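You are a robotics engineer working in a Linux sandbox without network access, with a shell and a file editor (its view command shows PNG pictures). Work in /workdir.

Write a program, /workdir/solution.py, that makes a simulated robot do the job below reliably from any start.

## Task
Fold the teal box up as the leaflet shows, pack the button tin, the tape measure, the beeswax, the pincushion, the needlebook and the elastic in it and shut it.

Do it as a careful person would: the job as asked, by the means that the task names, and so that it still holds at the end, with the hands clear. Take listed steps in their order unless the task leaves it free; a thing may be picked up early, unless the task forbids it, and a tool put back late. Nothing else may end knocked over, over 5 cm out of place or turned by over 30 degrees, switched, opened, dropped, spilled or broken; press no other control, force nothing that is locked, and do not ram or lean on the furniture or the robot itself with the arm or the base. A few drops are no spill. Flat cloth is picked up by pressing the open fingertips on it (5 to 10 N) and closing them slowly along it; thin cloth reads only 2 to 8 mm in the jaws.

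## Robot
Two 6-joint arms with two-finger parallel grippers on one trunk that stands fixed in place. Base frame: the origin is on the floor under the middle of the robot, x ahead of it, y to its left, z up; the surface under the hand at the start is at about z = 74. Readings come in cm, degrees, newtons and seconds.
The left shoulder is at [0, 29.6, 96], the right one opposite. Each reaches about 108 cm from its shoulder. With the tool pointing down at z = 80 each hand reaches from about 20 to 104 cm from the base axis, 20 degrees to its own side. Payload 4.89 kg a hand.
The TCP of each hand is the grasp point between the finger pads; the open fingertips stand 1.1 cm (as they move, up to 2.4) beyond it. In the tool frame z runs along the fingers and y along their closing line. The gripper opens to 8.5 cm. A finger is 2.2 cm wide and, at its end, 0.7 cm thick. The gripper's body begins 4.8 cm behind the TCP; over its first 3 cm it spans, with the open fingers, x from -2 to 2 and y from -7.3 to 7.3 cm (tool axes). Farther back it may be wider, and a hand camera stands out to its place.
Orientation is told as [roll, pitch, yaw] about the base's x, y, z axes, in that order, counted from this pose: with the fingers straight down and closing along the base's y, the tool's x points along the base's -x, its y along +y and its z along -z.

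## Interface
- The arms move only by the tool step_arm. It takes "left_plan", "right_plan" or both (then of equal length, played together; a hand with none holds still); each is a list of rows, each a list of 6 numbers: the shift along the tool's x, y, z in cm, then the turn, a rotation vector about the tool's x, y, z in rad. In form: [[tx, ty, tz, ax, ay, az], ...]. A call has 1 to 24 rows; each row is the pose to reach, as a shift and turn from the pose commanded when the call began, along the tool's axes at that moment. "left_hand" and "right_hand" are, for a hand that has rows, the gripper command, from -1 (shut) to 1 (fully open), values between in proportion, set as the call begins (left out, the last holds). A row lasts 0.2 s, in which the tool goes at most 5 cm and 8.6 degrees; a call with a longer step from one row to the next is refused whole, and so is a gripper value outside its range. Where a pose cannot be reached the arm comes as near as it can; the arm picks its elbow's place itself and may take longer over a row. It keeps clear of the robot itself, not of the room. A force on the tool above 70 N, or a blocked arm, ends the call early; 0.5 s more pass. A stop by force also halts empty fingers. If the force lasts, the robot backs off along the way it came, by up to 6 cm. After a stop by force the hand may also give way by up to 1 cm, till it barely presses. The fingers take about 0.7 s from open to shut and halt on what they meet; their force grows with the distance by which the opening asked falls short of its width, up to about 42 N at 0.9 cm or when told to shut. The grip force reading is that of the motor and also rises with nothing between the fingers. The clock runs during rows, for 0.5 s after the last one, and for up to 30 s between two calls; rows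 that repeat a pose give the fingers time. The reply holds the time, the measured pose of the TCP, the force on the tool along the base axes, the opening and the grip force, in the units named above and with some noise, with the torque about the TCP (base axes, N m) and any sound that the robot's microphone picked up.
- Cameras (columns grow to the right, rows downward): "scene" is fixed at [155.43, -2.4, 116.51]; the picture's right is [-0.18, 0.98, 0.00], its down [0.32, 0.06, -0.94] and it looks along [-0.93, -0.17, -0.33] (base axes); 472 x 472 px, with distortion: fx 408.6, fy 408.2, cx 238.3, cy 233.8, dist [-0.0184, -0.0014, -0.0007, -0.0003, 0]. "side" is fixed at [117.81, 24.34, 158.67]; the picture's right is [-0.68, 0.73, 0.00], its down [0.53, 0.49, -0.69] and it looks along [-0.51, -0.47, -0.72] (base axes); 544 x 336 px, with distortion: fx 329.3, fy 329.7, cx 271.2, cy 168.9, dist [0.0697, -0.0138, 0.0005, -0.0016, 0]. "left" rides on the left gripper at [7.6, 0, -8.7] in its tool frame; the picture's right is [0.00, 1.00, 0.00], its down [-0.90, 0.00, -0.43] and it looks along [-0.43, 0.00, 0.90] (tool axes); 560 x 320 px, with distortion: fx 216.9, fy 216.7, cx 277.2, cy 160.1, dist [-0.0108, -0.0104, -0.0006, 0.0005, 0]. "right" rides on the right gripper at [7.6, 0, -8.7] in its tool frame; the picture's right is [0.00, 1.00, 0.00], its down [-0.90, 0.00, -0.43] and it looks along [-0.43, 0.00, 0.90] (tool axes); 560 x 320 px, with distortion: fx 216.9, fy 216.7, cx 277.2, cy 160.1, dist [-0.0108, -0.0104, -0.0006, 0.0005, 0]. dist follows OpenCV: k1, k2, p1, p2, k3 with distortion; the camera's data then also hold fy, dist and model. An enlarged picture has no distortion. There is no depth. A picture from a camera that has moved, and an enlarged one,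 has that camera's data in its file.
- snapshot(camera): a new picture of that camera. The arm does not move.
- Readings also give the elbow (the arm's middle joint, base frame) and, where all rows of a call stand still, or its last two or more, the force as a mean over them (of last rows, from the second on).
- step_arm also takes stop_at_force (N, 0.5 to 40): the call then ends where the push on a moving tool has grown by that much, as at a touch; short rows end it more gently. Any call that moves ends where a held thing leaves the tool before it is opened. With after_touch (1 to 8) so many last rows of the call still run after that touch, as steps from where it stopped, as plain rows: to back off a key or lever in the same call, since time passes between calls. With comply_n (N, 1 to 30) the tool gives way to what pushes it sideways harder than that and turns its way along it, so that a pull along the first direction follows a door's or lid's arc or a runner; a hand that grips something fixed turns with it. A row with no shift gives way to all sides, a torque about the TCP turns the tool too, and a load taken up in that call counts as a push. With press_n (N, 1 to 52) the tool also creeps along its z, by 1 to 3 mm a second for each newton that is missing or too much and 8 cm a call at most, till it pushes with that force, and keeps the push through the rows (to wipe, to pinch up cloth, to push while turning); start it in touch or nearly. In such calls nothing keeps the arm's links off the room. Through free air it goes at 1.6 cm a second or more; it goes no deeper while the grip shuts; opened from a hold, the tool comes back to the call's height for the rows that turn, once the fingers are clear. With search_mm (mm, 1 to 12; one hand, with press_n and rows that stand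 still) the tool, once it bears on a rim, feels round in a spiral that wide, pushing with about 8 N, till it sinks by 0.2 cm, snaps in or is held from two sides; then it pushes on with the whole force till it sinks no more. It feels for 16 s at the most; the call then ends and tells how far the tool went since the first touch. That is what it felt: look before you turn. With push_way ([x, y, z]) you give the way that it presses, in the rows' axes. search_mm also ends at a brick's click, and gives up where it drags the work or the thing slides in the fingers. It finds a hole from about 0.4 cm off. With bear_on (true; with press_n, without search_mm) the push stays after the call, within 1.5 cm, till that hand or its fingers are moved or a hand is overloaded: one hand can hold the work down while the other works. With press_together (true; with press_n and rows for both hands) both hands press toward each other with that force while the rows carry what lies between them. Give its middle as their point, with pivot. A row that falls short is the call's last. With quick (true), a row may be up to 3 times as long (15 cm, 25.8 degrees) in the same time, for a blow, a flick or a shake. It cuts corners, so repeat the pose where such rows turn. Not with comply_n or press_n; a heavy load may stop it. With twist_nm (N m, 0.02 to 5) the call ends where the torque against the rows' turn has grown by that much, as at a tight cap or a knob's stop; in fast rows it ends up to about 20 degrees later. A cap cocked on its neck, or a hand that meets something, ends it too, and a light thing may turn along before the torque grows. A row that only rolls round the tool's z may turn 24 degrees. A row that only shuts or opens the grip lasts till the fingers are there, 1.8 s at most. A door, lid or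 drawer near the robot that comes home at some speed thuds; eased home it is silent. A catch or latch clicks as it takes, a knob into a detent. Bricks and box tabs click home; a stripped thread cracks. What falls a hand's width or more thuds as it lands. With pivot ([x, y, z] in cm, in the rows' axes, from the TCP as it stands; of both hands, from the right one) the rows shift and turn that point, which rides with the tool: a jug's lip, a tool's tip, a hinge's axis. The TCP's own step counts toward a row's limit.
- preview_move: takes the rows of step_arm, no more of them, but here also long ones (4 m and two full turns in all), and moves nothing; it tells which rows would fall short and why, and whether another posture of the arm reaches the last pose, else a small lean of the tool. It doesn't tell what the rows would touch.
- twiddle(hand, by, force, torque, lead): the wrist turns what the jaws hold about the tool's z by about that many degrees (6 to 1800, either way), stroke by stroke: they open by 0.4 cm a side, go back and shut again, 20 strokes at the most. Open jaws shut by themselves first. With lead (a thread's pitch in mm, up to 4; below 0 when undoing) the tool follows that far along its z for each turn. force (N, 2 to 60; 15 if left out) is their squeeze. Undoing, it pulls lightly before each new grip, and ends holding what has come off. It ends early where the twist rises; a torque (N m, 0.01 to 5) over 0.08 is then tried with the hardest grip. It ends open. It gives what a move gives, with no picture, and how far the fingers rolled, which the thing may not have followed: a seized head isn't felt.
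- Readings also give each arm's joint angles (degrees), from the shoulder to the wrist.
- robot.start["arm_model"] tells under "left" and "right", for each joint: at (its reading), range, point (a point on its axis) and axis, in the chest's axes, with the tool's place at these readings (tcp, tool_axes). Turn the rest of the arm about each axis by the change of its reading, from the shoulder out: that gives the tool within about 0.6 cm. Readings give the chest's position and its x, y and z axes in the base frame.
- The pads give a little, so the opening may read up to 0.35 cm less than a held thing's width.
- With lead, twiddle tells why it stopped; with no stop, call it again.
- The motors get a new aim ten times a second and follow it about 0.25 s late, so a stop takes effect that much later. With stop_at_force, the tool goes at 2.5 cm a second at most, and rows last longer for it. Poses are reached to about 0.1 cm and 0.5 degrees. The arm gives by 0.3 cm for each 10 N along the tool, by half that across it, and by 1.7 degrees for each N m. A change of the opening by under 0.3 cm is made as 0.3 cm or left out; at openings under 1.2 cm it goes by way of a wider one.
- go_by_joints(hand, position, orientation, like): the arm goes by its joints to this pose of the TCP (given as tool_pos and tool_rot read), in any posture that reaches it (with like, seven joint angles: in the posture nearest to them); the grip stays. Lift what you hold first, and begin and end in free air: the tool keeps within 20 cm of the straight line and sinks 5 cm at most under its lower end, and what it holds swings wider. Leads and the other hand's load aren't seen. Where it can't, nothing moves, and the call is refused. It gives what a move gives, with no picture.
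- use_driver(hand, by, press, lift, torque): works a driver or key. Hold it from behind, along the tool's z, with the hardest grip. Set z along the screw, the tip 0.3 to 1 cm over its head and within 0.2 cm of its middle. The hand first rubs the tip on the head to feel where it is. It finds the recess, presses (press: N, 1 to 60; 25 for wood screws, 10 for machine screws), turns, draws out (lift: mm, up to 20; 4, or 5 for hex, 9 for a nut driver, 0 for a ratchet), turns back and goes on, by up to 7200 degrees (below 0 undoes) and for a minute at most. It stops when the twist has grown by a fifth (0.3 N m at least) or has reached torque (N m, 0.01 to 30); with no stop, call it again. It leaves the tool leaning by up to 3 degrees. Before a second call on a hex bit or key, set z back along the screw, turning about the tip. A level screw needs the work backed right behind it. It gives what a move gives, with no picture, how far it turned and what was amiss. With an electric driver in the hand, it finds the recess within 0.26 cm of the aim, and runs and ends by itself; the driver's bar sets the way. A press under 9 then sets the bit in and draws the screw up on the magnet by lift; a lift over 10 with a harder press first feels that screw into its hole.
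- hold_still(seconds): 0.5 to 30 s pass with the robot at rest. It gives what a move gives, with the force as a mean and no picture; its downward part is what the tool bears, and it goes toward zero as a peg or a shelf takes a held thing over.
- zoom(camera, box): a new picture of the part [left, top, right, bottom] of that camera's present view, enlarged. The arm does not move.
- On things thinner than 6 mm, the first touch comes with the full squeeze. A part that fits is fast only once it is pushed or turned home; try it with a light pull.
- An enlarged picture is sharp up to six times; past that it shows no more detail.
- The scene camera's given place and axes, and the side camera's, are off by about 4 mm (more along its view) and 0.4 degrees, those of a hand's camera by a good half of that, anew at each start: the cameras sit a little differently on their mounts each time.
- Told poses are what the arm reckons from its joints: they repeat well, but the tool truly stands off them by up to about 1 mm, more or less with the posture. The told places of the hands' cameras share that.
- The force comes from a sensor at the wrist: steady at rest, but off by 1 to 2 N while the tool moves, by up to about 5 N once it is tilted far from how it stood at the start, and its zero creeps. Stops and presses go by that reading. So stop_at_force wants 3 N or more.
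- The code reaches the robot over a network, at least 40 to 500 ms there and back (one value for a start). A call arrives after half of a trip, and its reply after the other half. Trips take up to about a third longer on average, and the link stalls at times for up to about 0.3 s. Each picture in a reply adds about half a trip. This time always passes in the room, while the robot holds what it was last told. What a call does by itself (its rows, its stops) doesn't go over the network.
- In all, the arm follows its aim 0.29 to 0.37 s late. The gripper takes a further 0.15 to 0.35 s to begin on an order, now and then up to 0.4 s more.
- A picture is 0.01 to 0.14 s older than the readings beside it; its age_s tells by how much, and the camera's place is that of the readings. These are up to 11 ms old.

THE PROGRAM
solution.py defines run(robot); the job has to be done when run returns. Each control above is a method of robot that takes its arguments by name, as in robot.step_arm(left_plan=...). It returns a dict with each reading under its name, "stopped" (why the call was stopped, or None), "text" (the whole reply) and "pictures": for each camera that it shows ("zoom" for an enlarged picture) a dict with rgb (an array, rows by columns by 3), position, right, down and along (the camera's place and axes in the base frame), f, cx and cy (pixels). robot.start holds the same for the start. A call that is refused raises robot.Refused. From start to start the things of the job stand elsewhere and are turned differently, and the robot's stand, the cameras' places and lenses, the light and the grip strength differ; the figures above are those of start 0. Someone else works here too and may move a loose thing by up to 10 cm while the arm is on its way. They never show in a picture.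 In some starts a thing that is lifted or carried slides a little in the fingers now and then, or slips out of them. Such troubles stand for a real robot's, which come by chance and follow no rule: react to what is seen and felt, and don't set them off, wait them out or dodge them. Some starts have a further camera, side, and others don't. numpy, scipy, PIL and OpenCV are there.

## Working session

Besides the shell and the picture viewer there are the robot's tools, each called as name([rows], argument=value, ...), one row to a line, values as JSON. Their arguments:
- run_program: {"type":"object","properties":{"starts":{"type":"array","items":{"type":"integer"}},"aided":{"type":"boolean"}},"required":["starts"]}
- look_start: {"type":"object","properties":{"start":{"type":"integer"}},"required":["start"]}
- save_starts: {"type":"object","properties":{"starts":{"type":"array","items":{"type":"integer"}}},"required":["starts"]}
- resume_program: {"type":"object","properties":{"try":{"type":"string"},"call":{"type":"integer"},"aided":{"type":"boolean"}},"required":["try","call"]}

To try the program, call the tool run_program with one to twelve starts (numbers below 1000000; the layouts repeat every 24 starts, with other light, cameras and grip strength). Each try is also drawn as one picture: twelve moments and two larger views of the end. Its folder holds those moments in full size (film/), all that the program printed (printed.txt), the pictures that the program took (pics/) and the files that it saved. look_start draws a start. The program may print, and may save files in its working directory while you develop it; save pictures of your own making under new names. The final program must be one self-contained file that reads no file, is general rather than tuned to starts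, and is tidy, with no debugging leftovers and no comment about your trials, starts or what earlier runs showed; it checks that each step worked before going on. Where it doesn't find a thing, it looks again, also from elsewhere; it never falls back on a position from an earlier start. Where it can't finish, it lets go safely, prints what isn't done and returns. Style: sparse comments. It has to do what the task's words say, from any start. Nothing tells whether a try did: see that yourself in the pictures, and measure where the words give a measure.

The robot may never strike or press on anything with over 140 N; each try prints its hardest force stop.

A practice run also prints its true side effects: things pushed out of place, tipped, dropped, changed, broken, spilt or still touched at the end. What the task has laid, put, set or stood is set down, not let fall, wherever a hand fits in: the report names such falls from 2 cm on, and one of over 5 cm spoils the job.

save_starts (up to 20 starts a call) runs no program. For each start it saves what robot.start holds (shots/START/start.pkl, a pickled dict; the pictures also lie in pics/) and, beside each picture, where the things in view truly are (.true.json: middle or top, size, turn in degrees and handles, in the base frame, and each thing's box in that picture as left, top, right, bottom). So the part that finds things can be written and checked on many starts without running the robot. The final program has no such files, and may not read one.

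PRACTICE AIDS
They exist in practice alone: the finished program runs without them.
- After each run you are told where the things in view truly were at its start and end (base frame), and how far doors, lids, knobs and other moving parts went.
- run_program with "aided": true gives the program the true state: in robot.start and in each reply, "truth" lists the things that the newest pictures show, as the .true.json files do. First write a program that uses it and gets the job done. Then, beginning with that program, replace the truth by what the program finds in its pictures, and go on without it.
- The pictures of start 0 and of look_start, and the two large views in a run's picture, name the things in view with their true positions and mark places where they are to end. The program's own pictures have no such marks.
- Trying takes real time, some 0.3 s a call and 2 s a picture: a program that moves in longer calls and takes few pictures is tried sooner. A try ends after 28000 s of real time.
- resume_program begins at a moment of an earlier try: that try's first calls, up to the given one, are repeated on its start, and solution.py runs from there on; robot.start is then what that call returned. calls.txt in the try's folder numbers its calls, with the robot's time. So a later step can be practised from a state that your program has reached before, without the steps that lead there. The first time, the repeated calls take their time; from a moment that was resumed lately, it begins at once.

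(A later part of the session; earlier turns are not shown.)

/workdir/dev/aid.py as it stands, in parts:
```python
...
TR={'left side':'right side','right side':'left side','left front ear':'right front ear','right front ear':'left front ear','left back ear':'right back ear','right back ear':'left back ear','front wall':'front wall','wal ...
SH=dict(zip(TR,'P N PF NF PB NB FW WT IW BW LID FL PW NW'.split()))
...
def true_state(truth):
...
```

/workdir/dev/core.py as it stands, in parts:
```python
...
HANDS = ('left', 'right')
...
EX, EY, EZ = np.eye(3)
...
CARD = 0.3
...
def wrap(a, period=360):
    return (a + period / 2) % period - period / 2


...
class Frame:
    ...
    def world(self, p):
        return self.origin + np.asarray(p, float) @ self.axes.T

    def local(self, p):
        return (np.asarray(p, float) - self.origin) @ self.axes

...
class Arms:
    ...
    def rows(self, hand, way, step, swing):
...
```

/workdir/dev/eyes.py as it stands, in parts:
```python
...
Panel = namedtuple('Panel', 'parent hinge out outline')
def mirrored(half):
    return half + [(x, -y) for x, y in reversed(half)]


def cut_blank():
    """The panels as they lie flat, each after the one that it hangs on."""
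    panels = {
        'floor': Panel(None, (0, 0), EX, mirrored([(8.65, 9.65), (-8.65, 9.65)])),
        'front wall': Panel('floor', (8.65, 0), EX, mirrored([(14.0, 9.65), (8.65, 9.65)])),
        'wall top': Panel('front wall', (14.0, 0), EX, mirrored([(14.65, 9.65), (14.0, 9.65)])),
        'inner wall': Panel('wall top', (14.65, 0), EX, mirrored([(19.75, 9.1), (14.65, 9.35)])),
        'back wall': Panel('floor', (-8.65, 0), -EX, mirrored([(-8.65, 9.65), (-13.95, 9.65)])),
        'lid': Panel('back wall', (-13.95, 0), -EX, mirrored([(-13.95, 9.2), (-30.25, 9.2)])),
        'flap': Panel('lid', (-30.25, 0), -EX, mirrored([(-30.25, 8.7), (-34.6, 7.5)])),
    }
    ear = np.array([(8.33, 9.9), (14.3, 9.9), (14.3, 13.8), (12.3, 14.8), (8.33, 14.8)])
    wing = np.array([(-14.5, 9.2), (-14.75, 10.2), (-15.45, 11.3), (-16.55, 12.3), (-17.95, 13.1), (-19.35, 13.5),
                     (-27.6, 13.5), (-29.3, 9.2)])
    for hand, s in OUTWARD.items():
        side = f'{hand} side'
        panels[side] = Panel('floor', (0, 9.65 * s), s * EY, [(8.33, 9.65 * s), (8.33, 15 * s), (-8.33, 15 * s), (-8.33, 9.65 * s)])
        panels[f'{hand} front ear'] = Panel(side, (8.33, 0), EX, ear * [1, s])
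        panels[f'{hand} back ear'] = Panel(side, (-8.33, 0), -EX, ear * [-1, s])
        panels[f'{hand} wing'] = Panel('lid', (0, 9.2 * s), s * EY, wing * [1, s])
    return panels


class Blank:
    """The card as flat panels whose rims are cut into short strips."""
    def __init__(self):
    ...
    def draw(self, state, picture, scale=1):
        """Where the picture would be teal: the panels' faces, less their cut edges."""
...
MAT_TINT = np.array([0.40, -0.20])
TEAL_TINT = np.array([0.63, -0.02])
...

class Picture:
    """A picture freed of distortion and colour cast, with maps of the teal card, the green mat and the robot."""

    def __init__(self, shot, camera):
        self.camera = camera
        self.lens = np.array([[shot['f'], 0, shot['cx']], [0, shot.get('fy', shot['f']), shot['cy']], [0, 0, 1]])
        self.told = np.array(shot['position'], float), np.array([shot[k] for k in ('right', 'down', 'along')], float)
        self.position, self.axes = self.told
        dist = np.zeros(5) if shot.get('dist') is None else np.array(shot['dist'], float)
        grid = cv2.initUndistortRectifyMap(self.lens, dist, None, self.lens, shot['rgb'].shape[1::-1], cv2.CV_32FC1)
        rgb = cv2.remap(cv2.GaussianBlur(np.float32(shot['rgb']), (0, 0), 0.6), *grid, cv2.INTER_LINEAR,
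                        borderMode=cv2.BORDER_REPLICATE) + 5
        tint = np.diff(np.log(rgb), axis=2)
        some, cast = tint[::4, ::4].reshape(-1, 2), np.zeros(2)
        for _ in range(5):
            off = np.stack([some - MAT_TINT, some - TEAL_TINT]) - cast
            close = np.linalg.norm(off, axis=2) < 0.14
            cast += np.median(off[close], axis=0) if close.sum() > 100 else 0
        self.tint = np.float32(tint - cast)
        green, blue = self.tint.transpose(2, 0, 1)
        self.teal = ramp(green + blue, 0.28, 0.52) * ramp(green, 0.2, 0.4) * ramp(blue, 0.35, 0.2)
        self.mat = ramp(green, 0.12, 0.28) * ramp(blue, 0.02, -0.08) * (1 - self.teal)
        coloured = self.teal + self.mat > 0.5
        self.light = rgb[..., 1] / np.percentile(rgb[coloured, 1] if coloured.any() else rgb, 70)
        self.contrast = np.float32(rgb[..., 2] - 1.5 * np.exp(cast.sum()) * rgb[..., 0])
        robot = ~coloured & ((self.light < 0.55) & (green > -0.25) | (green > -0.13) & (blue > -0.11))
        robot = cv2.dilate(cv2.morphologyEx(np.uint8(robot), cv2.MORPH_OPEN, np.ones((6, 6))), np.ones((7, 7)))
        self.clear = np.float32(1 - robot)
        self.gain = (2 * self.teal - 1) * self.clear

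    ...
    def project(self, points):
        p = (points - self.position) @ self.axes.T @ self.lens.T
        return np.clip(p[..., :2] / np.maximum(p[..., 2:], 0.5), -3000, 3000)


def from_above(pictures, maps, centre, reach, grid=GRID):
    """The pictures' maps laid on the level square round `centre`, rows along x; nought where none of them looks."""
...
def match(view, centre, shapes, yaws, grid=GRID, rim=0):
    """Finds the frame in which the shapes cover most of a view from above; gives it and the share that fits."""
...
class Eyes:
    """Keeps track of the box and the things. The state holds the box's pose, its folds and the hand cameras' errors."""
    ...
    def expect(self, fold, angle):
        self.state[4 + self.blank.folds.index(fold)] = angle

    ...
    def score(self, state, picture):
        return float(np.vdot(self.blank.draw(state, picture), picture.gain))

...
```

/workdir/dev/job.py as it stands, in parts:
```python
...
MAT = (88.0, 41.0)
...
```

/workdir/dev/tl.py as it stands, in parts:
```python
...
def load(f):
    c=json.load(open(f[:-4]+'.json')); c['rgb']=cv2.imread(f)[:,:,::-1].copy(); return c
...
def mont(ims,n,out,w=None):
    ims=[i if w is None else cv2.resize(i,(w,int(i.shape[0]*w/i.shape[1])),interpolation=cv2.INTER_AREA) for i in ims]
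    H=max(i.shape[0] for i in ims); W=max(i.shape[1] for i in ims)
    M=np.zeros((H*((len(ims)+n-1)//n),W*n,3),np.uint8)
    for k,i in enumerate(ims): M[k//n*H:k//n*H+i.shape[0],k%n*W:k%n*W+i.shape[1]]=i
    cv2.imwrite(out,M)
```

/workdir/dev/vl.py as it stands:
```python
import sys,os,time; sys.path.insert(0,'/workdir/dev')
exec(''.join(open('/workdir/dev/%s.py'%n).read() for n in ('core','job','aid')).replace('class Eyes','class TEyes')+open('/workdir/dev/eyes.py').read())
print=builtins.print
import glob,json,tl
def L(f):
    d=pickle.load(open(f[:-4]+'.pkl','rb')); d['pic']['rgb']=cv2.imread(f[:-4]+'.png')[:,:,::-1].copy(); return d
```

View /workdir/dev/a.png

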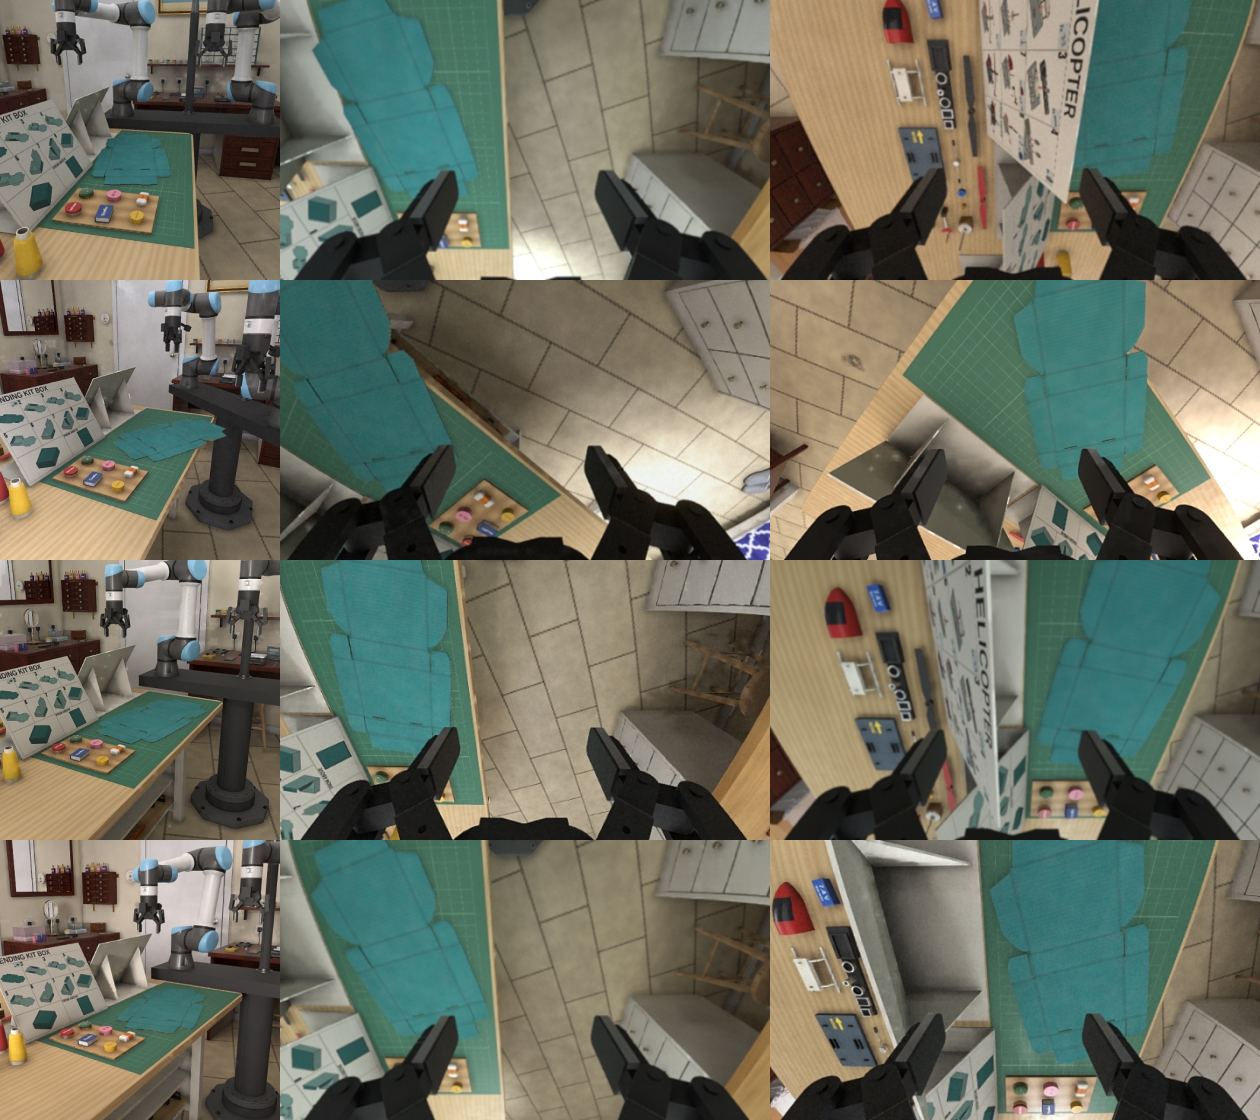

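View /workdir/dev/b.png

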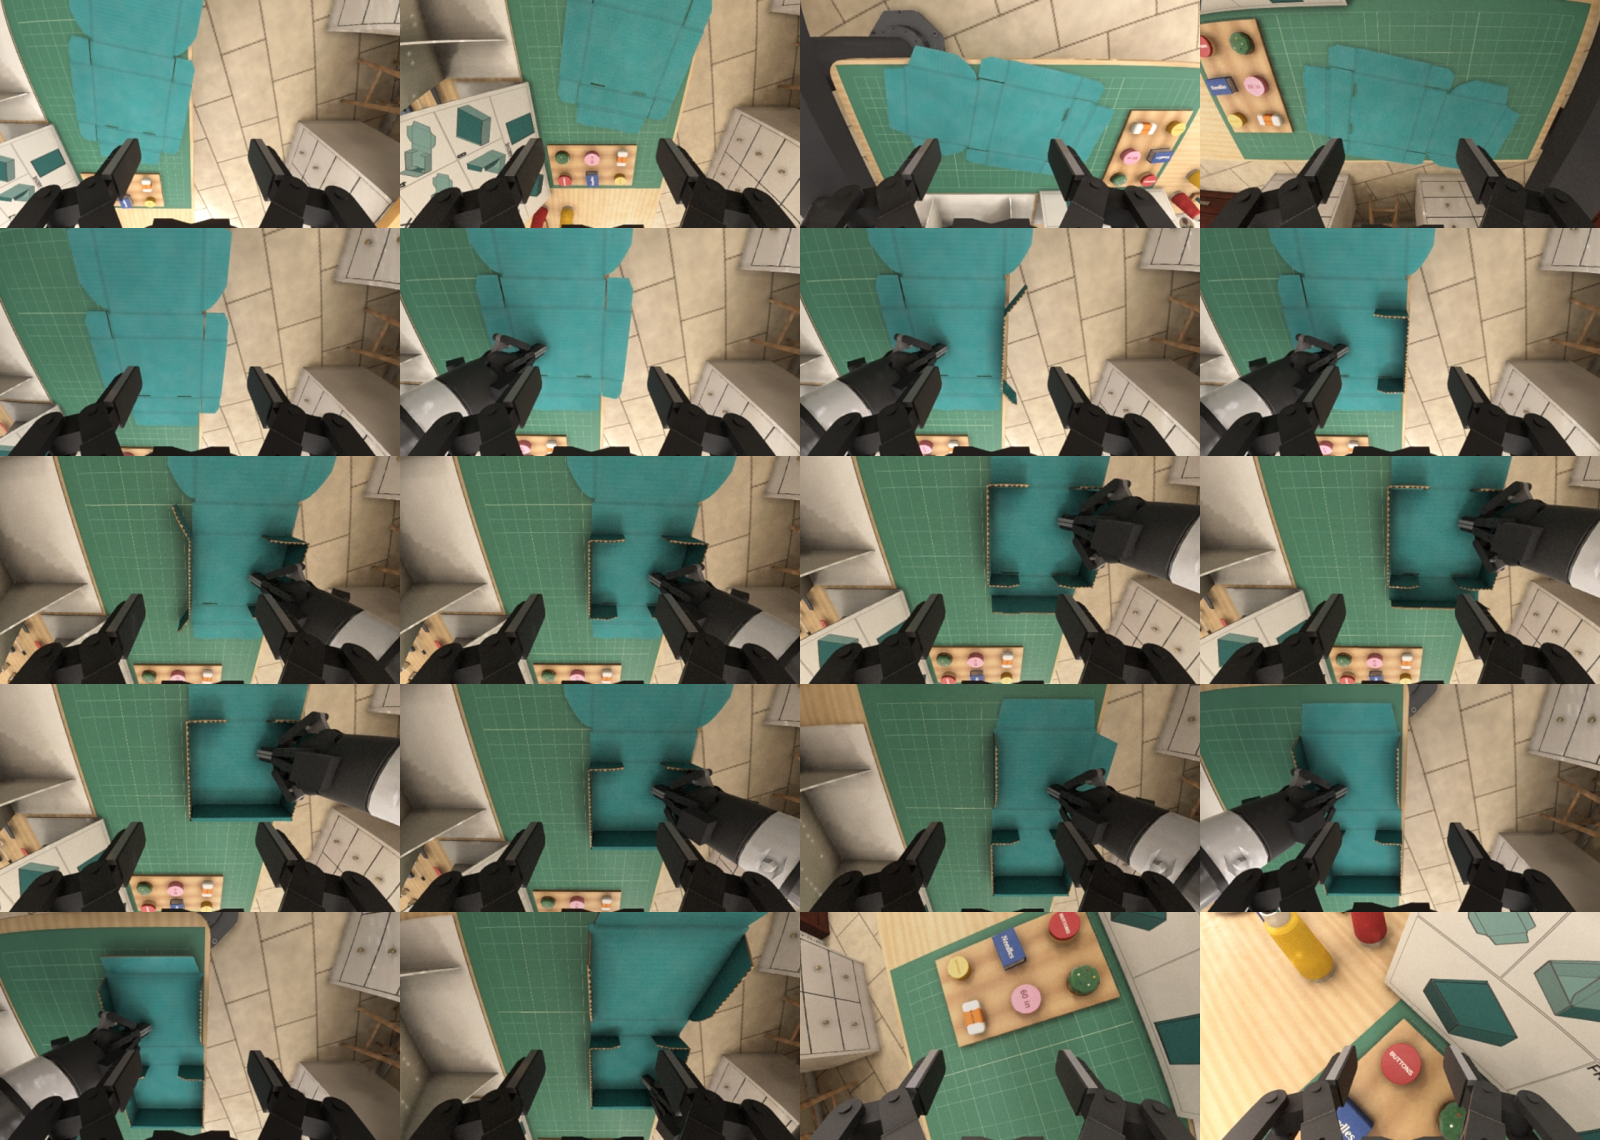

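```bash
cd /workdir && python3 - <<'P'
s=open('dev/eyes.py').read()
s=s.replace("""mirrored([(14.0, 9.65), (8.65, 9.65)])""","""mirrored([(14.0, 9.58), (8.65, 9.58)])""")
s=s.replace("""mirrored([(14.65, 9.65), (14.0, 9.65)])""","""mirrored([(14.65, 9.4), (14.0, 9.4)])""")
s=s.replace("""mirrored([(19.75, 9.1), (14.65, 9.35)])""","""mirrored([(19.8, 9.1), (14.65, 9.35)])""")
s=s.replace("""mirrored([(-8.65, 9.65), (-13.95, 9.65)])""","""mirrored([(-8.65, 9.58), (-13.95, 9.58)])""")
s=s.replace("""mirrored([(-13.95, 9.2), (-30.25, 9.2)])""","""mirrored([(-13.95, 9.4), (-30.25, 9.4)])""")
s=s.replace("""mirrored([(-30.25, 8.7), (-34.6, 7.5)])""","""mirrored([(-30.25, 8.75), (-34.65, 7.55)])""")
s=s.replace("""    wing = np.array([(-14.5, 9.2), (-14.75, 10.2), (-15.45, 11.3), (-16.55, 12.3), (-17.95, 13.1), (-19.35, 13.5),
                     (-27.6, 13.5), (-29.3, 9.2)])""","""    wing = np.array([(-14.6, 9.4), (-14.85, 10.2), (-15.55, 11.3), (-16.6, 12.25), (-18.0, 13.1), (-19.6, 13.7),
                     (-27.8, 13.7), (-29.5, 9.4)])""")
s=s.replace("Panel('lid', (0, 9.2 * s)","Panel('lid', (0, 9.4 * s)")
open('dev/eyes.py','w').write(s)
P
python3 dev/t1.py; echo; python3 - <<'P'
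import json,pickle
d=pickle.load(open('/workdir/runs/044_start14/L001.pkl','rb'))
for t in d['truth']:
    if 'wing' in t['name'] or 'lid' in t['name'] or 'tin' in t['name'] or t['name']=='teal box' or 'needle' in t['name']: print(t)
print([t['name'] for t in d['truth']])
P
```

```text
040_start0 [-0.13  0.08  0.42 -0.51] [-0.12  0.07  0.   -0.5 ] [-0.18  0.13  0.69 -0.06  0.04 -0.17  0.03 -0.06  0.26  0.25  0.23  0.08] 431 0.26 0.2s
040_start1 [ 0.05 -0.08 -0.1  -0.16] [ 0.05 -0.08  0.   -0.17] [ 0.18  0.42  0.08 -0.19 -0.08 -0.27  0.21 -0.17 -0.15  0.03 -0.06 -0.08] 554 0.33 0.2s
040_start14 [-0.09 -0.05  0.24 -0.08] [-0.09 -0.05  0.   -0.08] [ 0.37  0.05  0.09  0.1   0.01  0.07  0.01  0.18  0.52  0.06  0.21 -0.05] 625 0.25 0.2s
044_start0 [-0.13  0.08  0.42 -0.51] [-0.12  0.07  0.   -0.5 ] [-0.18  0.13  0.69 -0.06  0.04 -0.17  0.03 -0.06  0.26  0.25  0.23  0.08] 431 0.26 0.2s
044_start14 [-0.09 -0.03  0.23 -0.09] [-0.09 -0.03  0.   -0.08] [ 0.4   0.03  0.09  0.1   0.01  0.09  0.02  0.18  0.55  0.06  0.21 -0.09] 625 0.25 0.2s
044_start22 [ 0.02 -0.02  0.33  0.01] [ 0.02 -0.02  0.    0.02] [ 0.09  0.04  0.32 -0.03 -0.09 -0.29  0.06  0.18  0.5   0.01 -0.15 -0.21] 647 0.26 0.2s
044_start3 [-0.02  0.05  0.3   0.27] [-0.02  0.05  0.    0.28] [ 0.07  0.24  0.49  0.05 -0.09  0.19  0.26 -0.03  0.27  0.14  0.15  0.3 ] 585 0.27 0.2s
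044_start7 [-0.03 -0.07 -0.24 -0.  ] [-0.03 -0.06  0.    0.01] [ 0.07  0.22 -0.41  0.01 -0.07 -0.11  0.15 -0.12 -0.04  0.32  0.03  0.09] 650 0.27 0.2s
044_start8 [-0.11 -0.1  -0.15 -0.46] [-0.1  -0.1   0.   -0.47] [ 0.22  0.08 -0.31  0.15  0.21  0.02  0.08  0.05  0.08  0.09  0.19  0.12] 633 0.25 0.3s
back wall [ 0. -1.] 4 -0.08 | flap [-1. -0.] 174 0.09 | flap [-0.3  1. ] 58 0.04 | inner wall [ 0. -1.] 218 0.04 | inner wall [ 1. -0.] 462 0.05 | left back ear [ 0. -1.] 6 -0.25 | left front ear [ 0. -1.] 6 -0.26 | left front ear [ 1. -0.] 134 0.04 | left wing [0.5 0.9] 54 -0.11 | lid [-1. -0.] 18 0.11 | lid [0. 1.] 36 0.09 | right back ear [0. 1.] 3 -0.15 | right front ear [ 1. -0.] 122 0.05 | right wing [-0.9 -0.4] 32 0.04 | right wing [ 0.5 -0.9] 67 -0.10 | right wing [ 0.7 -0.7] 76 -0.06 | 
{'name': 'teal box', 'centre': [64.0, -13.4, 74.3], 'size': [19.3, 17.3, 0.3], 'yaw': 78.0, 'tilt': 0, 'foot_top_z': [74.1, 74.4]}
{'name': 'button tin', 'centre': [102.0, -31.0, 75.9], 'size': [4.6, 4.5, 1.9], 'yaw': -180.0, 'tilt': 0, 'foot_top_z': [74.9, 76.8]}
{'name': 'needlebook', 'centre': [102.0, -22.0, 75.8], 'size': [5.6, 3.8, 1.7], 'yaw': -176.0, 'tilt': 0, 'foot_top_z': [74.9, 76.6]}
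{'name': 'teal box right lid wing', 'centre': [44.4, 2.2, 74.3], 'handles': [[43.5, 4.1, 74.3]], 'moves': 'turns', 'axis': [0.98, -0.21, 0.0], 'pivot': [44.3, 0.1, 74.3], 'now': 0.0, 'shut_open': [90.0, 0.0]}
['teal box', 'button tin', 'teal box inside', 'tape measure', 'beeswax', 'pincushion', 'needlebook', 'elastic', 'helicopter leaflet', 'lower rotor', 'teal box right back ear', 'helicopter frame', 'teal box left side', 'teal box right lid wing', 'teal box right side', 'teal box left back ear']
```

```bash
cd /workdir && sed -i "s/Panel('lid', (0, 9.4 \* s)/Panel('lid', (0, 9.3 * s)/" dev/eyes.py && cat > dev/t2.py <<'E'
exec(open('/workdir/dev/vl.py').read())
ims=[]
B=Blank()
rect=[np.array([[0,0],[MAT[0],0],[MAT[0],-MAT[1]],[0,-MAT[1]]])-[MAT[0]/2,-MAT[1]/2]]
for s in list(range(0,42))+[65,89]:
    st=pickle.load(open(f'shots/{s}/start.pkl','rb')); t0=time.time()
    pics=[Picture(p,c) for c,p in st['pictures'].items() if c!='side']
    c=np.array([60,-10,74.])
    v=from_above(pics,[2*(p.mat+p.teal)-1 for p in pics],c,70,1.0)
    f,sc=match(v,c,rect,range(-90,90,2),1.0,3)
    v2=from_above(pics,[2*p.teal-1 for p in pics],f.origin+CARD*EZ,50,1.0)
    b,sb=match(v2,f.origin,B.outlines,range(-180,180,3),1.0,2)
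    T={}
    for j in glob.glob(f'shots/{s}/pics/*.true.json'):
        J=json.load(open(j)); J=J if isinstance(J,list) else J['things']
        T.update({t['name']:t for t in J})
    tb,_=true_state(list(T.values()))
    yaw=wrap(T['elastic']['yaw']-177); ft=Frame(np.r_[T['elastic']['centre'][:2],74.07],yaw); tt=Frame(ft.world([20-93+44,2+13-20.5,0]),yaw)
    print(s,tt.local(f.origin)[:2].round(1),wrap(f.yaw-yaw),'%.2f'%sc,'|',tb.local(b.origin)[:2].round(1),'%.0f %.2f'%(wrap(b.yaw-tb.yaw),sb),'%.1fs'%(time.time()-t0),end=' ;; ' if s%2==0 else '\n')
    ims.append(cv2.cvtColor(np.uint8((np.hstack([v,cv2.resize(v2,v.shape)])+1)*127),cv2.COLOR_GRAY2BGR))
tl.mont(ims[:24],5,'dev/a.png')
E
python3 dev/t2.py
```

```text
0 [-20.   -0.5] 0.0 0.73 | [ 0.5 -0.2] 1 1.02 0.2s ;; 1 [-19.   -0.5] 2.0 0.75 | [ 0.1 -0.2] -0 1.00 0.2s
2 [-19.   -0.5] -2.0 0.76 | [ 0.7 -0.4] -1 1.05 0.1s ;; 3 [-19.   -0.5] 2.0 0.73 | [ 0.4 -0.6] -2 1.03 0.1s
4 [-20.   -1.5] 2.0 0.74 | [ 0.2 -0.1] 3 0.99 0.1s ;; 5 [-19.   -0.5] 2.0 0.75 | [-1.4 -0.8] -0 1.04 0.1s
6 [-19.    0.5] 0.0 0.72 | [ 0.2 -0.1] -0 1.05 0.1s ;; 7 [-20.    0.5] 2.0 0.71 | [ 0.5 -0.1] 0 1.01 0.1s
8 [-20.   -2.5] 2.0 0.78 | [-3.2 -1.3] 4 0.90 0.1s ;; 9 [-20.    0.5] 0.0 0.75 | [-2.3 -1.3] 0 0.99 0.1s
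10 [-20.   -0.5] 0.0 0.74 | [-0.7 -1.2] 0 1.02 0.2s ;; 11 [-19.   -0.5] 0.0 0.75 | [-0.2 -0.7] -1 1.00 0.2s
12 [-20.    0.5] -2.0 0.73 | [-1. -0.] 2 1.04 0.2s ;; 13 [-20.   -1.5] 2.0 0.72 | [0. 0.] 2 0.98 0.2s
14 [-20.   -0.5] 2.0 0.75 | [-1.9 -1. ] 3 1.02 0.1s ;; 15 [-19.   -0.5] 0.0 0.72 | [ 0.9 -0.1] -2 0.94 0.1s
16 [-19.   -1.5] 2.0 0.75 | [-0.7 -1. ] 2 0.97 0.1s ;; 17 [0.4 0.9] 1.0 0.67 | [-0.8 -0.4] 2 1.01 0.1s
18 [-19.   -0.5] 0.0 0.73 | [0.9 0.2] 1 1.00 0.1s ;; 19 [-20.   -0.5] 0.0 0.74 | [-0.1  0.6] 0 0.98 0.1s
20 [-20.   -0.5] 0.0 0.73 | [-0.3 -0.7] 1 1.05 0.1s ;; 21 [-20.   -0.5] 0.0 0.74 | [-0.5 -0.6] -0 1.01 0.1s
22 [-19.    0.5] -2.0 0.73 | [ 1.1 -0.2] -1 1.01 0.2s ;; 23 [-20.   -1.5] 0.0 0.74 | [-0.3 -0.9] 2 1.00 0.1s
24 [-20.   -0.5] 0.0 0.74 | [-0.5 -0. ] 1 1.00 0.1s ;; 25 [-19.   -0.5] 2.0 0.73 | [ 0.1 -0.2] -0 0.97 0.2s
26 [-20.   -0.5] 0.0 0.75 | [-0.3 -0.3] -1 1.07 0.1s ;; 27 [-20.   -0.5] 0.0 0.71 | [ 0.4 -0.6] 1 1.00 0.2s
28 [-19.   -1.5] 2.0 0.81 | [-0.7  0.3] -0 0.99 0.2s ;; 29 [-20.   -0.5] 2.0 0.74 | [-0.2 -0.1] -0 1.05 0.2s
30 [-18.   -0.5] 0.0 0.72 | [ 0.2 -0.1] -0 1.05 0.2s ;; 31 [-20.   -0.5] 2.0 0.75 | [-1.7  0.3] 0 1.04 0.2s
32 [-20.   -0.5] 0.0 0.78 | [-1.3 -0.9] 1 1.04 0.2s ;; 33 [-20.   -0.5] 0.0 0.71 | [-0.3 -0.8] 0 1.02 0.2s
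34 [-20.    1.5] -2.0 0.69 | [0.7 0.6] -0 0.98 0.2s ;; 35 [-20.   -0.5] 0.0 0.65 | [2.2 0.6] 2 0.90 0.2s
36 [-19.    0.5] -2.0 0.72 | [-0.   0.3] 2 1.02 0.2s ;; 37 [-20.   -0.5] 0.0 0.75 | [-2.1 -0.7] -2 0.99 0.2s
38 [-19.    0.5] -2.0 0.74 | [ 0.1 -0.6] -0 1.04 0.1s ;; 39 [-19.   -0.5] 0.0 0.77 | [-0.1 -0.2] 1 1.02 0.2s
40 [-20.   -0.5] 0.0 0.73 | [0.  0.2] 1 1.01 0.1s ;; 41 [-0.3  0.2] 1.0 0.69 | [ 0.2 -0.6] -1 1.02 0.1s
65 [-1.1 -0.5] -1.0 0.67 | [-0.8 -0.3] 2 0.99 0.2s
89 [1.1 0.2] -1.0 0.66 | [0.4 0.4] -1 1.00 0.1s
```

View /workdir/dev/a.png

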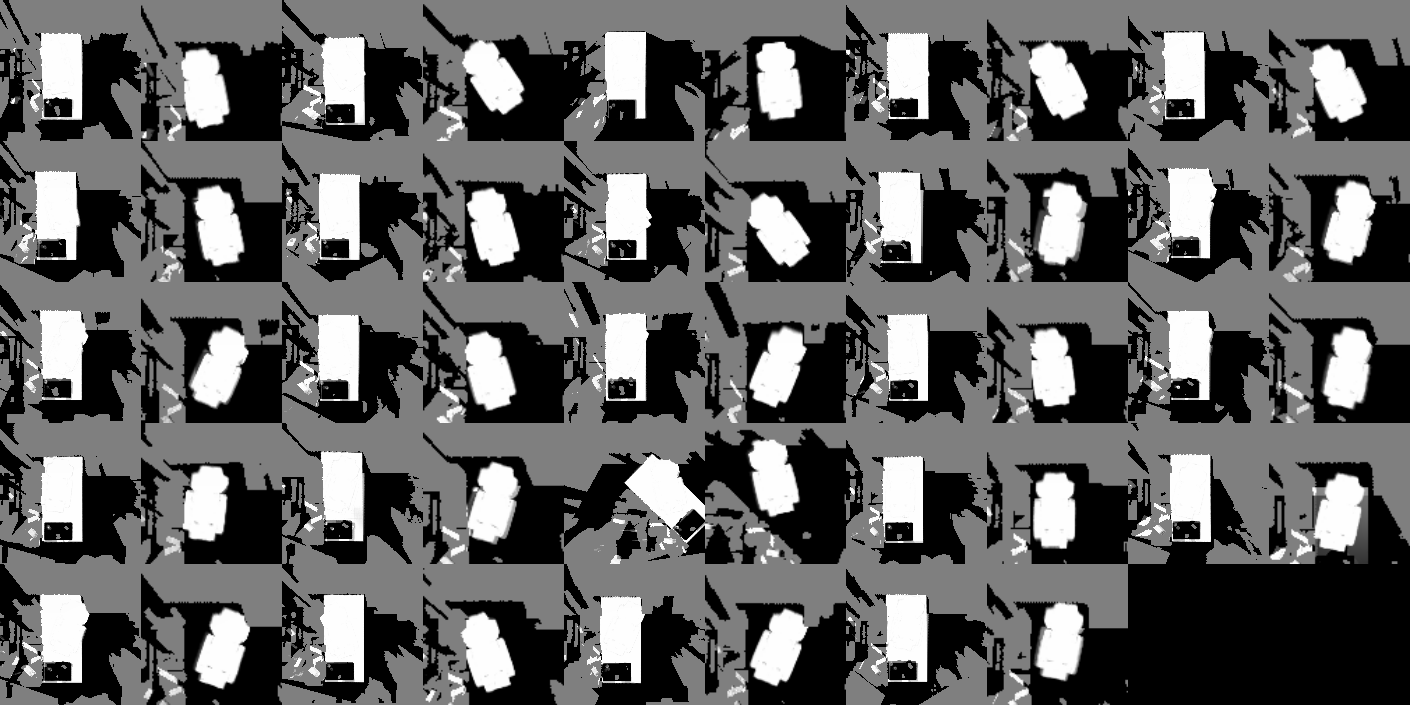

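```bash
cd /workdir && cat > dev/t3.py <<'E'
exec(open('/workdir/dev/vl.py').read())
B=Blank(); rows={}
for s in list(range(0,42))+[65,89]:
    st=pickle.load(open(f'shots/{s}/start.pkl','rb'))
    T={}
    for j in glob.glob(f'shots/{s}/pics/*.true.json'):
        J=json.load(open(j)); J=J if isinstance(J,list) else J['things']
        T.update({t['name']:t for t in J})
    tb,_=true_state(list(T.values()))
    yaw=wrap(T['elastic']['yaw']-177); ft=Frame(np.r_[T['elastic']['centre'][:2],74.07],yaw); tt=Frame(ft.world([20-93,2+13,0]),yaw)
    for c,sh in st['pictures'].items():
        p=Picture(sh,c); state=np.r_[tb.origin,tb.yaw,np.zeros(14)]
        tm=cv2.erode(B.draw(state,p),np.ones((7,7)))>0
        mm=np.zeros(p.teal.shape,np.uint8); cv2.fillConvexPoly(mm,np.int32(p.project(tt.world([[8,-2,0],[66,-2,0],[66,-38,0],[8,-38,0]]))),1)
        mm=(mm>0)&~(cv2.dilate(B.draw(state,p),np.ones((9,9)))>0)
        raw=np.diff(np.log(cv2.GaussianBlur(np.float32(sh['rgb']),(0,0),.6)+5),axis=2); g=raw[...,0]>0.15
        if (tm&g).sum()<100 or (mm&g).sum()<100: continue
        rows.setdefault(c,[]).append([s,*np.median(raw[mm&g],0),*np.median(raw[tm&g],0),*np.median(p.tint[mm&g],0),np.mean(p.teal[mm&g]),np.mean(p.teal[tm&g])])
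for c,r in rows.items():
    r=np.array(r); print(c,len(r),'mat',r[:,1:3].min(0),r[:,1:3].max(0),'teal',r[:,3:5].min(0),r[:,3:5].max(0),'diff',(r[:,3:5]-r[:,1:3]).min(0),(r[:,3:5]-r[:,1:3]).max(0))
    print(r[(r[:,7]>.15)|(r[:,8]<.85)])
E
python3 dev/t3.py
```

```text
scene 44 mat [ 0.32 -0.28] [ 0.48 -0.12] teal [ 0.53 -0.09] [0.69 0.06] diff [0.18 0.18] [0.24 0.2 ]
[]
right 44 mat [ 0.29 -0.27] [ 0.46 -0.1 ] teal [ 0.54 -0.09] [0.71 0.07] diff [0.2  0.15] [0.31 0.19]
[]
left 44 mat [ 0.32 -0.28] [ 0.53 -0.08] teal [ 0.56 -0.1 ] [0.78 0.09] diff [0.18 0.17] [0.27 0.2 ]
[[19.    0.53 -0.08  0.78  0.09  0.63 -0.02  1.    1.  ]]
side 44 mat [ 0.32 -0.28] [ 0.49 -0.11] teal [ 0.55 -0.09] [0.71 0.08] diff [0.19 0.17] [0.27 0.2 ]
[]
```

```bash
cd /workdir && python3 - <<'P'
s=open('dev/eyes.py').read()
old=s[s.index("        some, cast = tint[::4"):s.index("        self.tint = np.float32")]
s=s.replace(old,"""        self.cast = cast = colour_cast(tint[::4, ::4].reshape(-1, 2), cast)
""")
s=s.replace("def __init__(self, shot, camera):","def __init__(self, shot, camera, cast=None):")
s=s.replace('''class Picture:''','''def colour_cast(tints, known):
    """The shift of tint at which most of a picture is mat and card; the known cast counts as a start."""
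    tints, found = tints[tints[:, 0] > 0.1], []
    for cast in np.outer([-0.1, 0, 0.1], [1, 1]) if known is None else [known]:
        for _ in range(5):
            off = np.stack([tints - MAT_TINT, tints - TEAL_TINT]) - cast
            close = np.linalg.norm(off, axis=2) < 0.12
            cast = cast + (np.median(off[close], axis=0) if close.sum() > 100 else 0)
        found.append((np.sqrt(close.sum(1)).sum(), *cast))
    return np.array(max(found)[1:])


class Picture:''')
open('dev/eyes.py','w').write(s)
P
python3 dev/t3.py; cat > dev/t4.py <<'E'
exec(open('/workdir/dev/vl.py').read())
for run in ('runs/044_start14','runs/044_start8'):
  for cam in HANDS:
    c=None; o=[]
    for f in sorted(glob.glob(run+'/L*.png')):
        d=L(f)
        if d['cam']==cam:
            p=Picture(d['pic'],cam,c); c=p.cast if c is None else c; o.append(p.cast)
    print(run,cam,(np.array(o).T*100).round().astype(int))
E
python3 dev/t4.py
```

```text
scene 44 mat [ 0.32 -0.28] [ 0.48 -0.12] teal [ 0.53 -0.09] [0.69 0.06] diff [0.18 0.18] [0.24 0.2 ]
[]
right 44 mat [ 0.29 -0.27] [ 0.46 -0.1 ] teal [ 0.54 -0.09] [0.71 0.07] diff [0.2  0.15] [0.31 0.19]
[]
left 44 mat [ 0.32 -0.28] [ 0.53 -0.08] teal [ 0.56 -0.1 ] [0.78 0.09] diff [0.18 0.17] [0.27 0.2 ]
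[]
side 44 mat [ 0.32 -0.28] [ 0.49 -0.11] teal [ 0.55 -0.09] [0.71 0.08] diff [0.19 0.17] [0.27 0.2 ]
[]
runs/044_start14 left [[-2 -2 -1 -1 -1 -1  0  0]
 [-1 -1 -1 -1 -2 -2 -2 -2]]
runs/044_start14 right [[ -5  -5  -3  -4  -4  -4  -4  -3  -4  -3  -6 -14 -12  -2  -2  -5  -5  -2  -2  -7  -6  -1  -1  -8  -8  -2  -2  -7  -6  -2  -2  -6  -5  -2  -2  -6]
 [ -4  -4  -5  -5  -5  -5  -5  -5  -5  -5  -4  -8  -7  -5  -5  -4  -4  -5  -5  -4  -4  -5  -5  -5  -4  -5  -5  -4  -4  -5  -5  -4  -4  -5  -5  -5]]
runs/044_start8 left [[4 5 5 5 6 6 5 7 6]
 [2 2 2 2 1 2 1 1 1]]
runs/044_start8 right [[ 7  8  9  8  8  9  7  8  8  9  7  0  0 10 10  7  8 10 10  7  8 11 10  3  4 11 10  6  8 10 11  7  7 10 10]
 [ 3  2  3  2  3  2  3  2  2  2  3  0  0  2  2  2  2  2  2  2  2  2  2  2  3  2  2  2  2  2  2  3  3  2  2]]
```

```bash
cd /workdir && cat > dev/t5.py <<'E'
exec(open('/workdir/dev/vl.py').read())
for run in ('runs/044_start14','runs/044_start8','runs/044_start3'):
    print(run,'   ',' '.join('%4s'%v for v in SH.values()))
    for f in sorted(glob.glob(run+'/L*.png')):
        d=L(f)
        if d['tag']=='look':
            b,a=true_state(d['truth']); print(f[-7:-4],d['cam'][0],'%6.2f %6.2f %5.1f'%(*b.origin[:2],b.yaw) if b else ' '*19,' '.join('%4.0f'%a[k] if k in a else '   .' for k in TR))
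E
python3 dev/t5.py
```

```text
runs/044_start14        P    N   PF   NF   PB   NB   FW   WT   IW   BW  LID   FL   PW   NW
018 l  58.10  -7.21  -0.6    .    0    .    0    0    0    0    .    .   -0    0    .    0    .
032 l  58.12  -7.46  -1.1   14    0    .    0    .    0    0    0    0    0    .    .    .    .
042 l  58.12  -7.66  -1.1   92    0    .    0    .    0    0    0    0    0    .    .    .    .
052 l  58.14  -7.60  -1.4   88    0   89    0   89    0   -0    .    .    0    .    .    .    .
068 r  58.04  -7.48  -1.4   88   88   89    .   89    .   -0    0   -0    0    .    .    .    .
078 r  58.04  -7.48  -1.4   88   88   89   89   89   89   -0    .    .    0    .    .    .    .
093 r  57.90  -7.38  -1.2   88   88   89   89   89   89    0    .    .    0    .    .    .    .
100 r  57.90  -7.38  -1.2   88   88   89   89   89   89   26    .    .    0    .    .    .    .
126 r  58.54  -7.36   0.3   91    .   90    .   89   89   90   85   94    0    .    .    .    .
131 r  58.48  -7.36   0.2   91    .   90    .   89   89   90   91   88    0    .    .    .    .
145 r  58.06  -7.11   0.2   91    .    .    .   89   89    .    .    .   -0    0    0    0   98
161 l  58.02  -7.43   0.5    .   89    .    .   89   89    .    .    .   -0    0    0   96   98
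169 l  58.17  -7.38   0.2    .   89    .    .   89   89    .    .    .   -0    0   49   96   98
183 r  58.03  -7.32   0.2   91    .   90   90   89    .   90   91   88    .    .    .    .   90
206 r  57.94  -7.24   0.3   91   89   90   90    .   89   90   91   88    .    .    .    .    .
222 r  57.94  -7.24   0.3   91   89   90   90    .   89   90   91   88    .    .    .    .    .
241 r  57.94  -7.24   0.3   91   89   90   90    .   89   90   91   88    .    .    .    .    .
257 r  57.94  -7.24   0.3   91   89   90   90    .   89   90   91   88    .    .    .    .    .
273 r  57.94  -7.24   0.3   91   89   90   90    .   89   90   91   88    .    .    .    .    .
289 r  57.94  -7.24   0.3   91   89   90   90    .   89   90   91   88    .    .    .    .    .
310 r  58.37  -7.23   0.3    .   90    .   90   90   90    .   93    .   88   94    .    .   90
runs/044_start8        P    N   PF   NF   PB   NB   FW   WT   IW   BW  LID   FL   PW   NW
018 l  63.26 -12.89  -0.8    .    0    .    0    0    0    0    .    .   -0    0    .    0    .
027 l  62.64 -11.94  -0.3    0    0    .    0    0    .   -0    .    .   -0    0    .    0    .
041 l  62.66 -12.16  -0.3   85    0    .    0    .    0    0    0   -0    0    .    .    .    .
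049 l  62.59 -12.17  -0.6   85    0   22    .  -18    0    .    .    .    0    .    .    0    0
063 l  62.62 -12.16  -0.5   86    0   90    0   90    0   -0    .    .    0    .    .    .    .
080 r  62.58 -12.18  -0.6   86   88   90    .   90    .   -0    1   -0    0    .    .    .    .
090 r  62.60 -12.18  -0.6   86   88   90   90   90   91   -0    .    .    0    .    .    .    .
105 r  62.50 -12.08  -0.6   86   88   90   90   90   91    0    .    .    0    .    .    .    .
113 r  62.50 -12.08  -0.6   86   88   90   90   90   91   26    .    .    0    .    .    .    .
133 r  62.79 -12.06  -0.2   89    .   90    .   90   91   90   82   97    0    .    .    .    .
138 r  62.76 -12.06  -0.3   90    .   90    .   90   91   90   92   87    0    .    .    .    .
152 r  62.47 -11.82  -0.2   90    .    .    .   90   91    .    .    .   -0    0    0    0   98
168 l  62.47 -11.98   0.2    .   90    .    .   90   91    .    .    .   -0    0    0   95   98
176 l  62.62 -11.98  -0.0    .   90    .    .   90   91    .    .    .   -0    0   49   95   98
190 r  62.57 -11.93   0.3   90    .   90   90   90    .   90   93   87    .    .    .    .   90
211 r  62.44 -11.86   0.3   90   90   90   90    .   91   90   93   87    .    .    .    .    .
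227 r  62.44 -11.86   0.3   90   90   90   90    .   91   90   93   87    .    .    .    .    .
247 r  62.44 -11.86   0.3   90   90   90   90    .   91   90   93   87    .    .    .    .    .
264 r  62.44 -11.86   0.3   90   90   90   90    .   91   90   93   87    .    .    .    .    .
280 r  62.44 -11.86   0.3   90   90   90   90    .   91   90   93   87    .    .    .    .    .
296 r  62.44 -11.84   0.3   90   90   90   90    .   91   90   93   87    .    .    .    .    .
runs/044_start3        P    N   PF   NF   PB   NB   FW   WT   IW   BW  LID   FL   PW   NW
018 l  57.28  -7.81   5.7    0    0    .    0    0    0    .    .    .   -0    0    .    0    .
027 l  57.54  -7.04   1.5    0    0    .    0    0    0    .    .    .   -0    0    .    0    .
041 l  57.56  -7.22   1.4   86    0    .    0    .    0   -0    0    0    0    .    .    .    .
051 l  57.64  -7.18   1.4   87    0   89    0   91    0   -0    .    .    0    .    .    .    .
067 r  57.64  -7.18   1.4   87   88   89    .   91    .   -0    0   -0    0    .    .    .    .
077 r  57.66  -7.18   1.4   87   88   89   89   91   90   -0    .    .    0    .    .    .    .
093 r  57.54  -7.12   1.4   87   88   89   89   91   90    0    .    .    0    .    .    .    .
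100 r  57.54  -7.12   1.4   87   88   89   89   91   90   26    .    .    0    .    .    .    .
120 r  57.93  -7.11   2.0   89    .   90    .   91   90   90   83   96    0    .    .    .    .
125 r  57.91  -7.11   1.9   89    .   90    .   91   90   90   90   90    0    .    .    .    .
139 r  57.56  -6.81   2.0   89    .    .    .   91   90    .    .    .   -0    0    0    0   97
155 l  57.52  -7.03   2.3    .   89    .    .   91   90    .    .    .   -0    0    0   96   97
161 l  57.48  -6.93   2.3   89    .    .    .   91   90    .    .    .   -0    0    0   96   97
171 l  57.48  -6.93   2.3   89    .    .    .   91   90    .    .    .   -0    0    0   96   97
181 l  57.37  -6.97   2.2   89    .    .    .   91   90    .    .    .   -0    0    0   96   97
191 l  57.37  -6.97   2.2   89    .    .    .   91   90    .    .    .   -0    0    0   96   97
```

```bash
cd /workdir && cat > dev/t6.py <<'E'
exec(open('/workdir/dev/vl.py').read())
d=L('runs/044_start14/L078.png'); b,a=true_state(d['truth']); e=Eyes(None); e.box=b
for k,v in {**d['prior'],**a}.items(): e.expect(k,v)
t0=time.time(); p=Picture(d['pic'],d['cam']); print(time.time()-t0)
import cProfile
cProfile.run('for i in range(300): e.score(e.state,p)',sort='tottime')
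E
python3 dev/t6.py | head -20; nproc
```

```text
0.021938085556030273
         203703 function calls in 0.431 seconds

   Ordered by: internal time

   ncalls  tottime  percall  cumtime  percall filename:lineno(function)
      300    0.104    0.000    0.130    0.000 <string>:1015(visible)
      300    0.044    0.000    0.415    0.001 <string>:1024(draw)
      300    0.044    0.000    0.047    0.000 <string>:1098(project)
      300    0.035    0.000    0.089    0.000 <string>:1002(place)
    22500    0.033    0.000    0.033    0.000 {fillConvexPoly}
     4200    0.027    0.000    0.046    0.000 _index_tricks_impl.py:344(__getitem__)
      300    0.025    0.000    0.025    0.000 <string>:1012(rims)
     5100    0.022    0.000    0.022    0.000 {method 'reduce' of 'numpy.ufunc' objects}
     4500    0.019    0.000    0.019    0.000 {convexHull}
      300    0.015    0.000    0.430    0.001 <string>:1166(score)
    17400    0.009    0.000    0.009    0.000 {built-in method numpy.array}
     4800    0.005    0.000    0.018    0.000 numeric.py:680(flatnonzero)
      300    0.005    0.000    0.005    0.000 <string>:45(turn)
    30600    0.004    0.000    0.004    0.000 {built-in method builtins.isinstance}
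2
```

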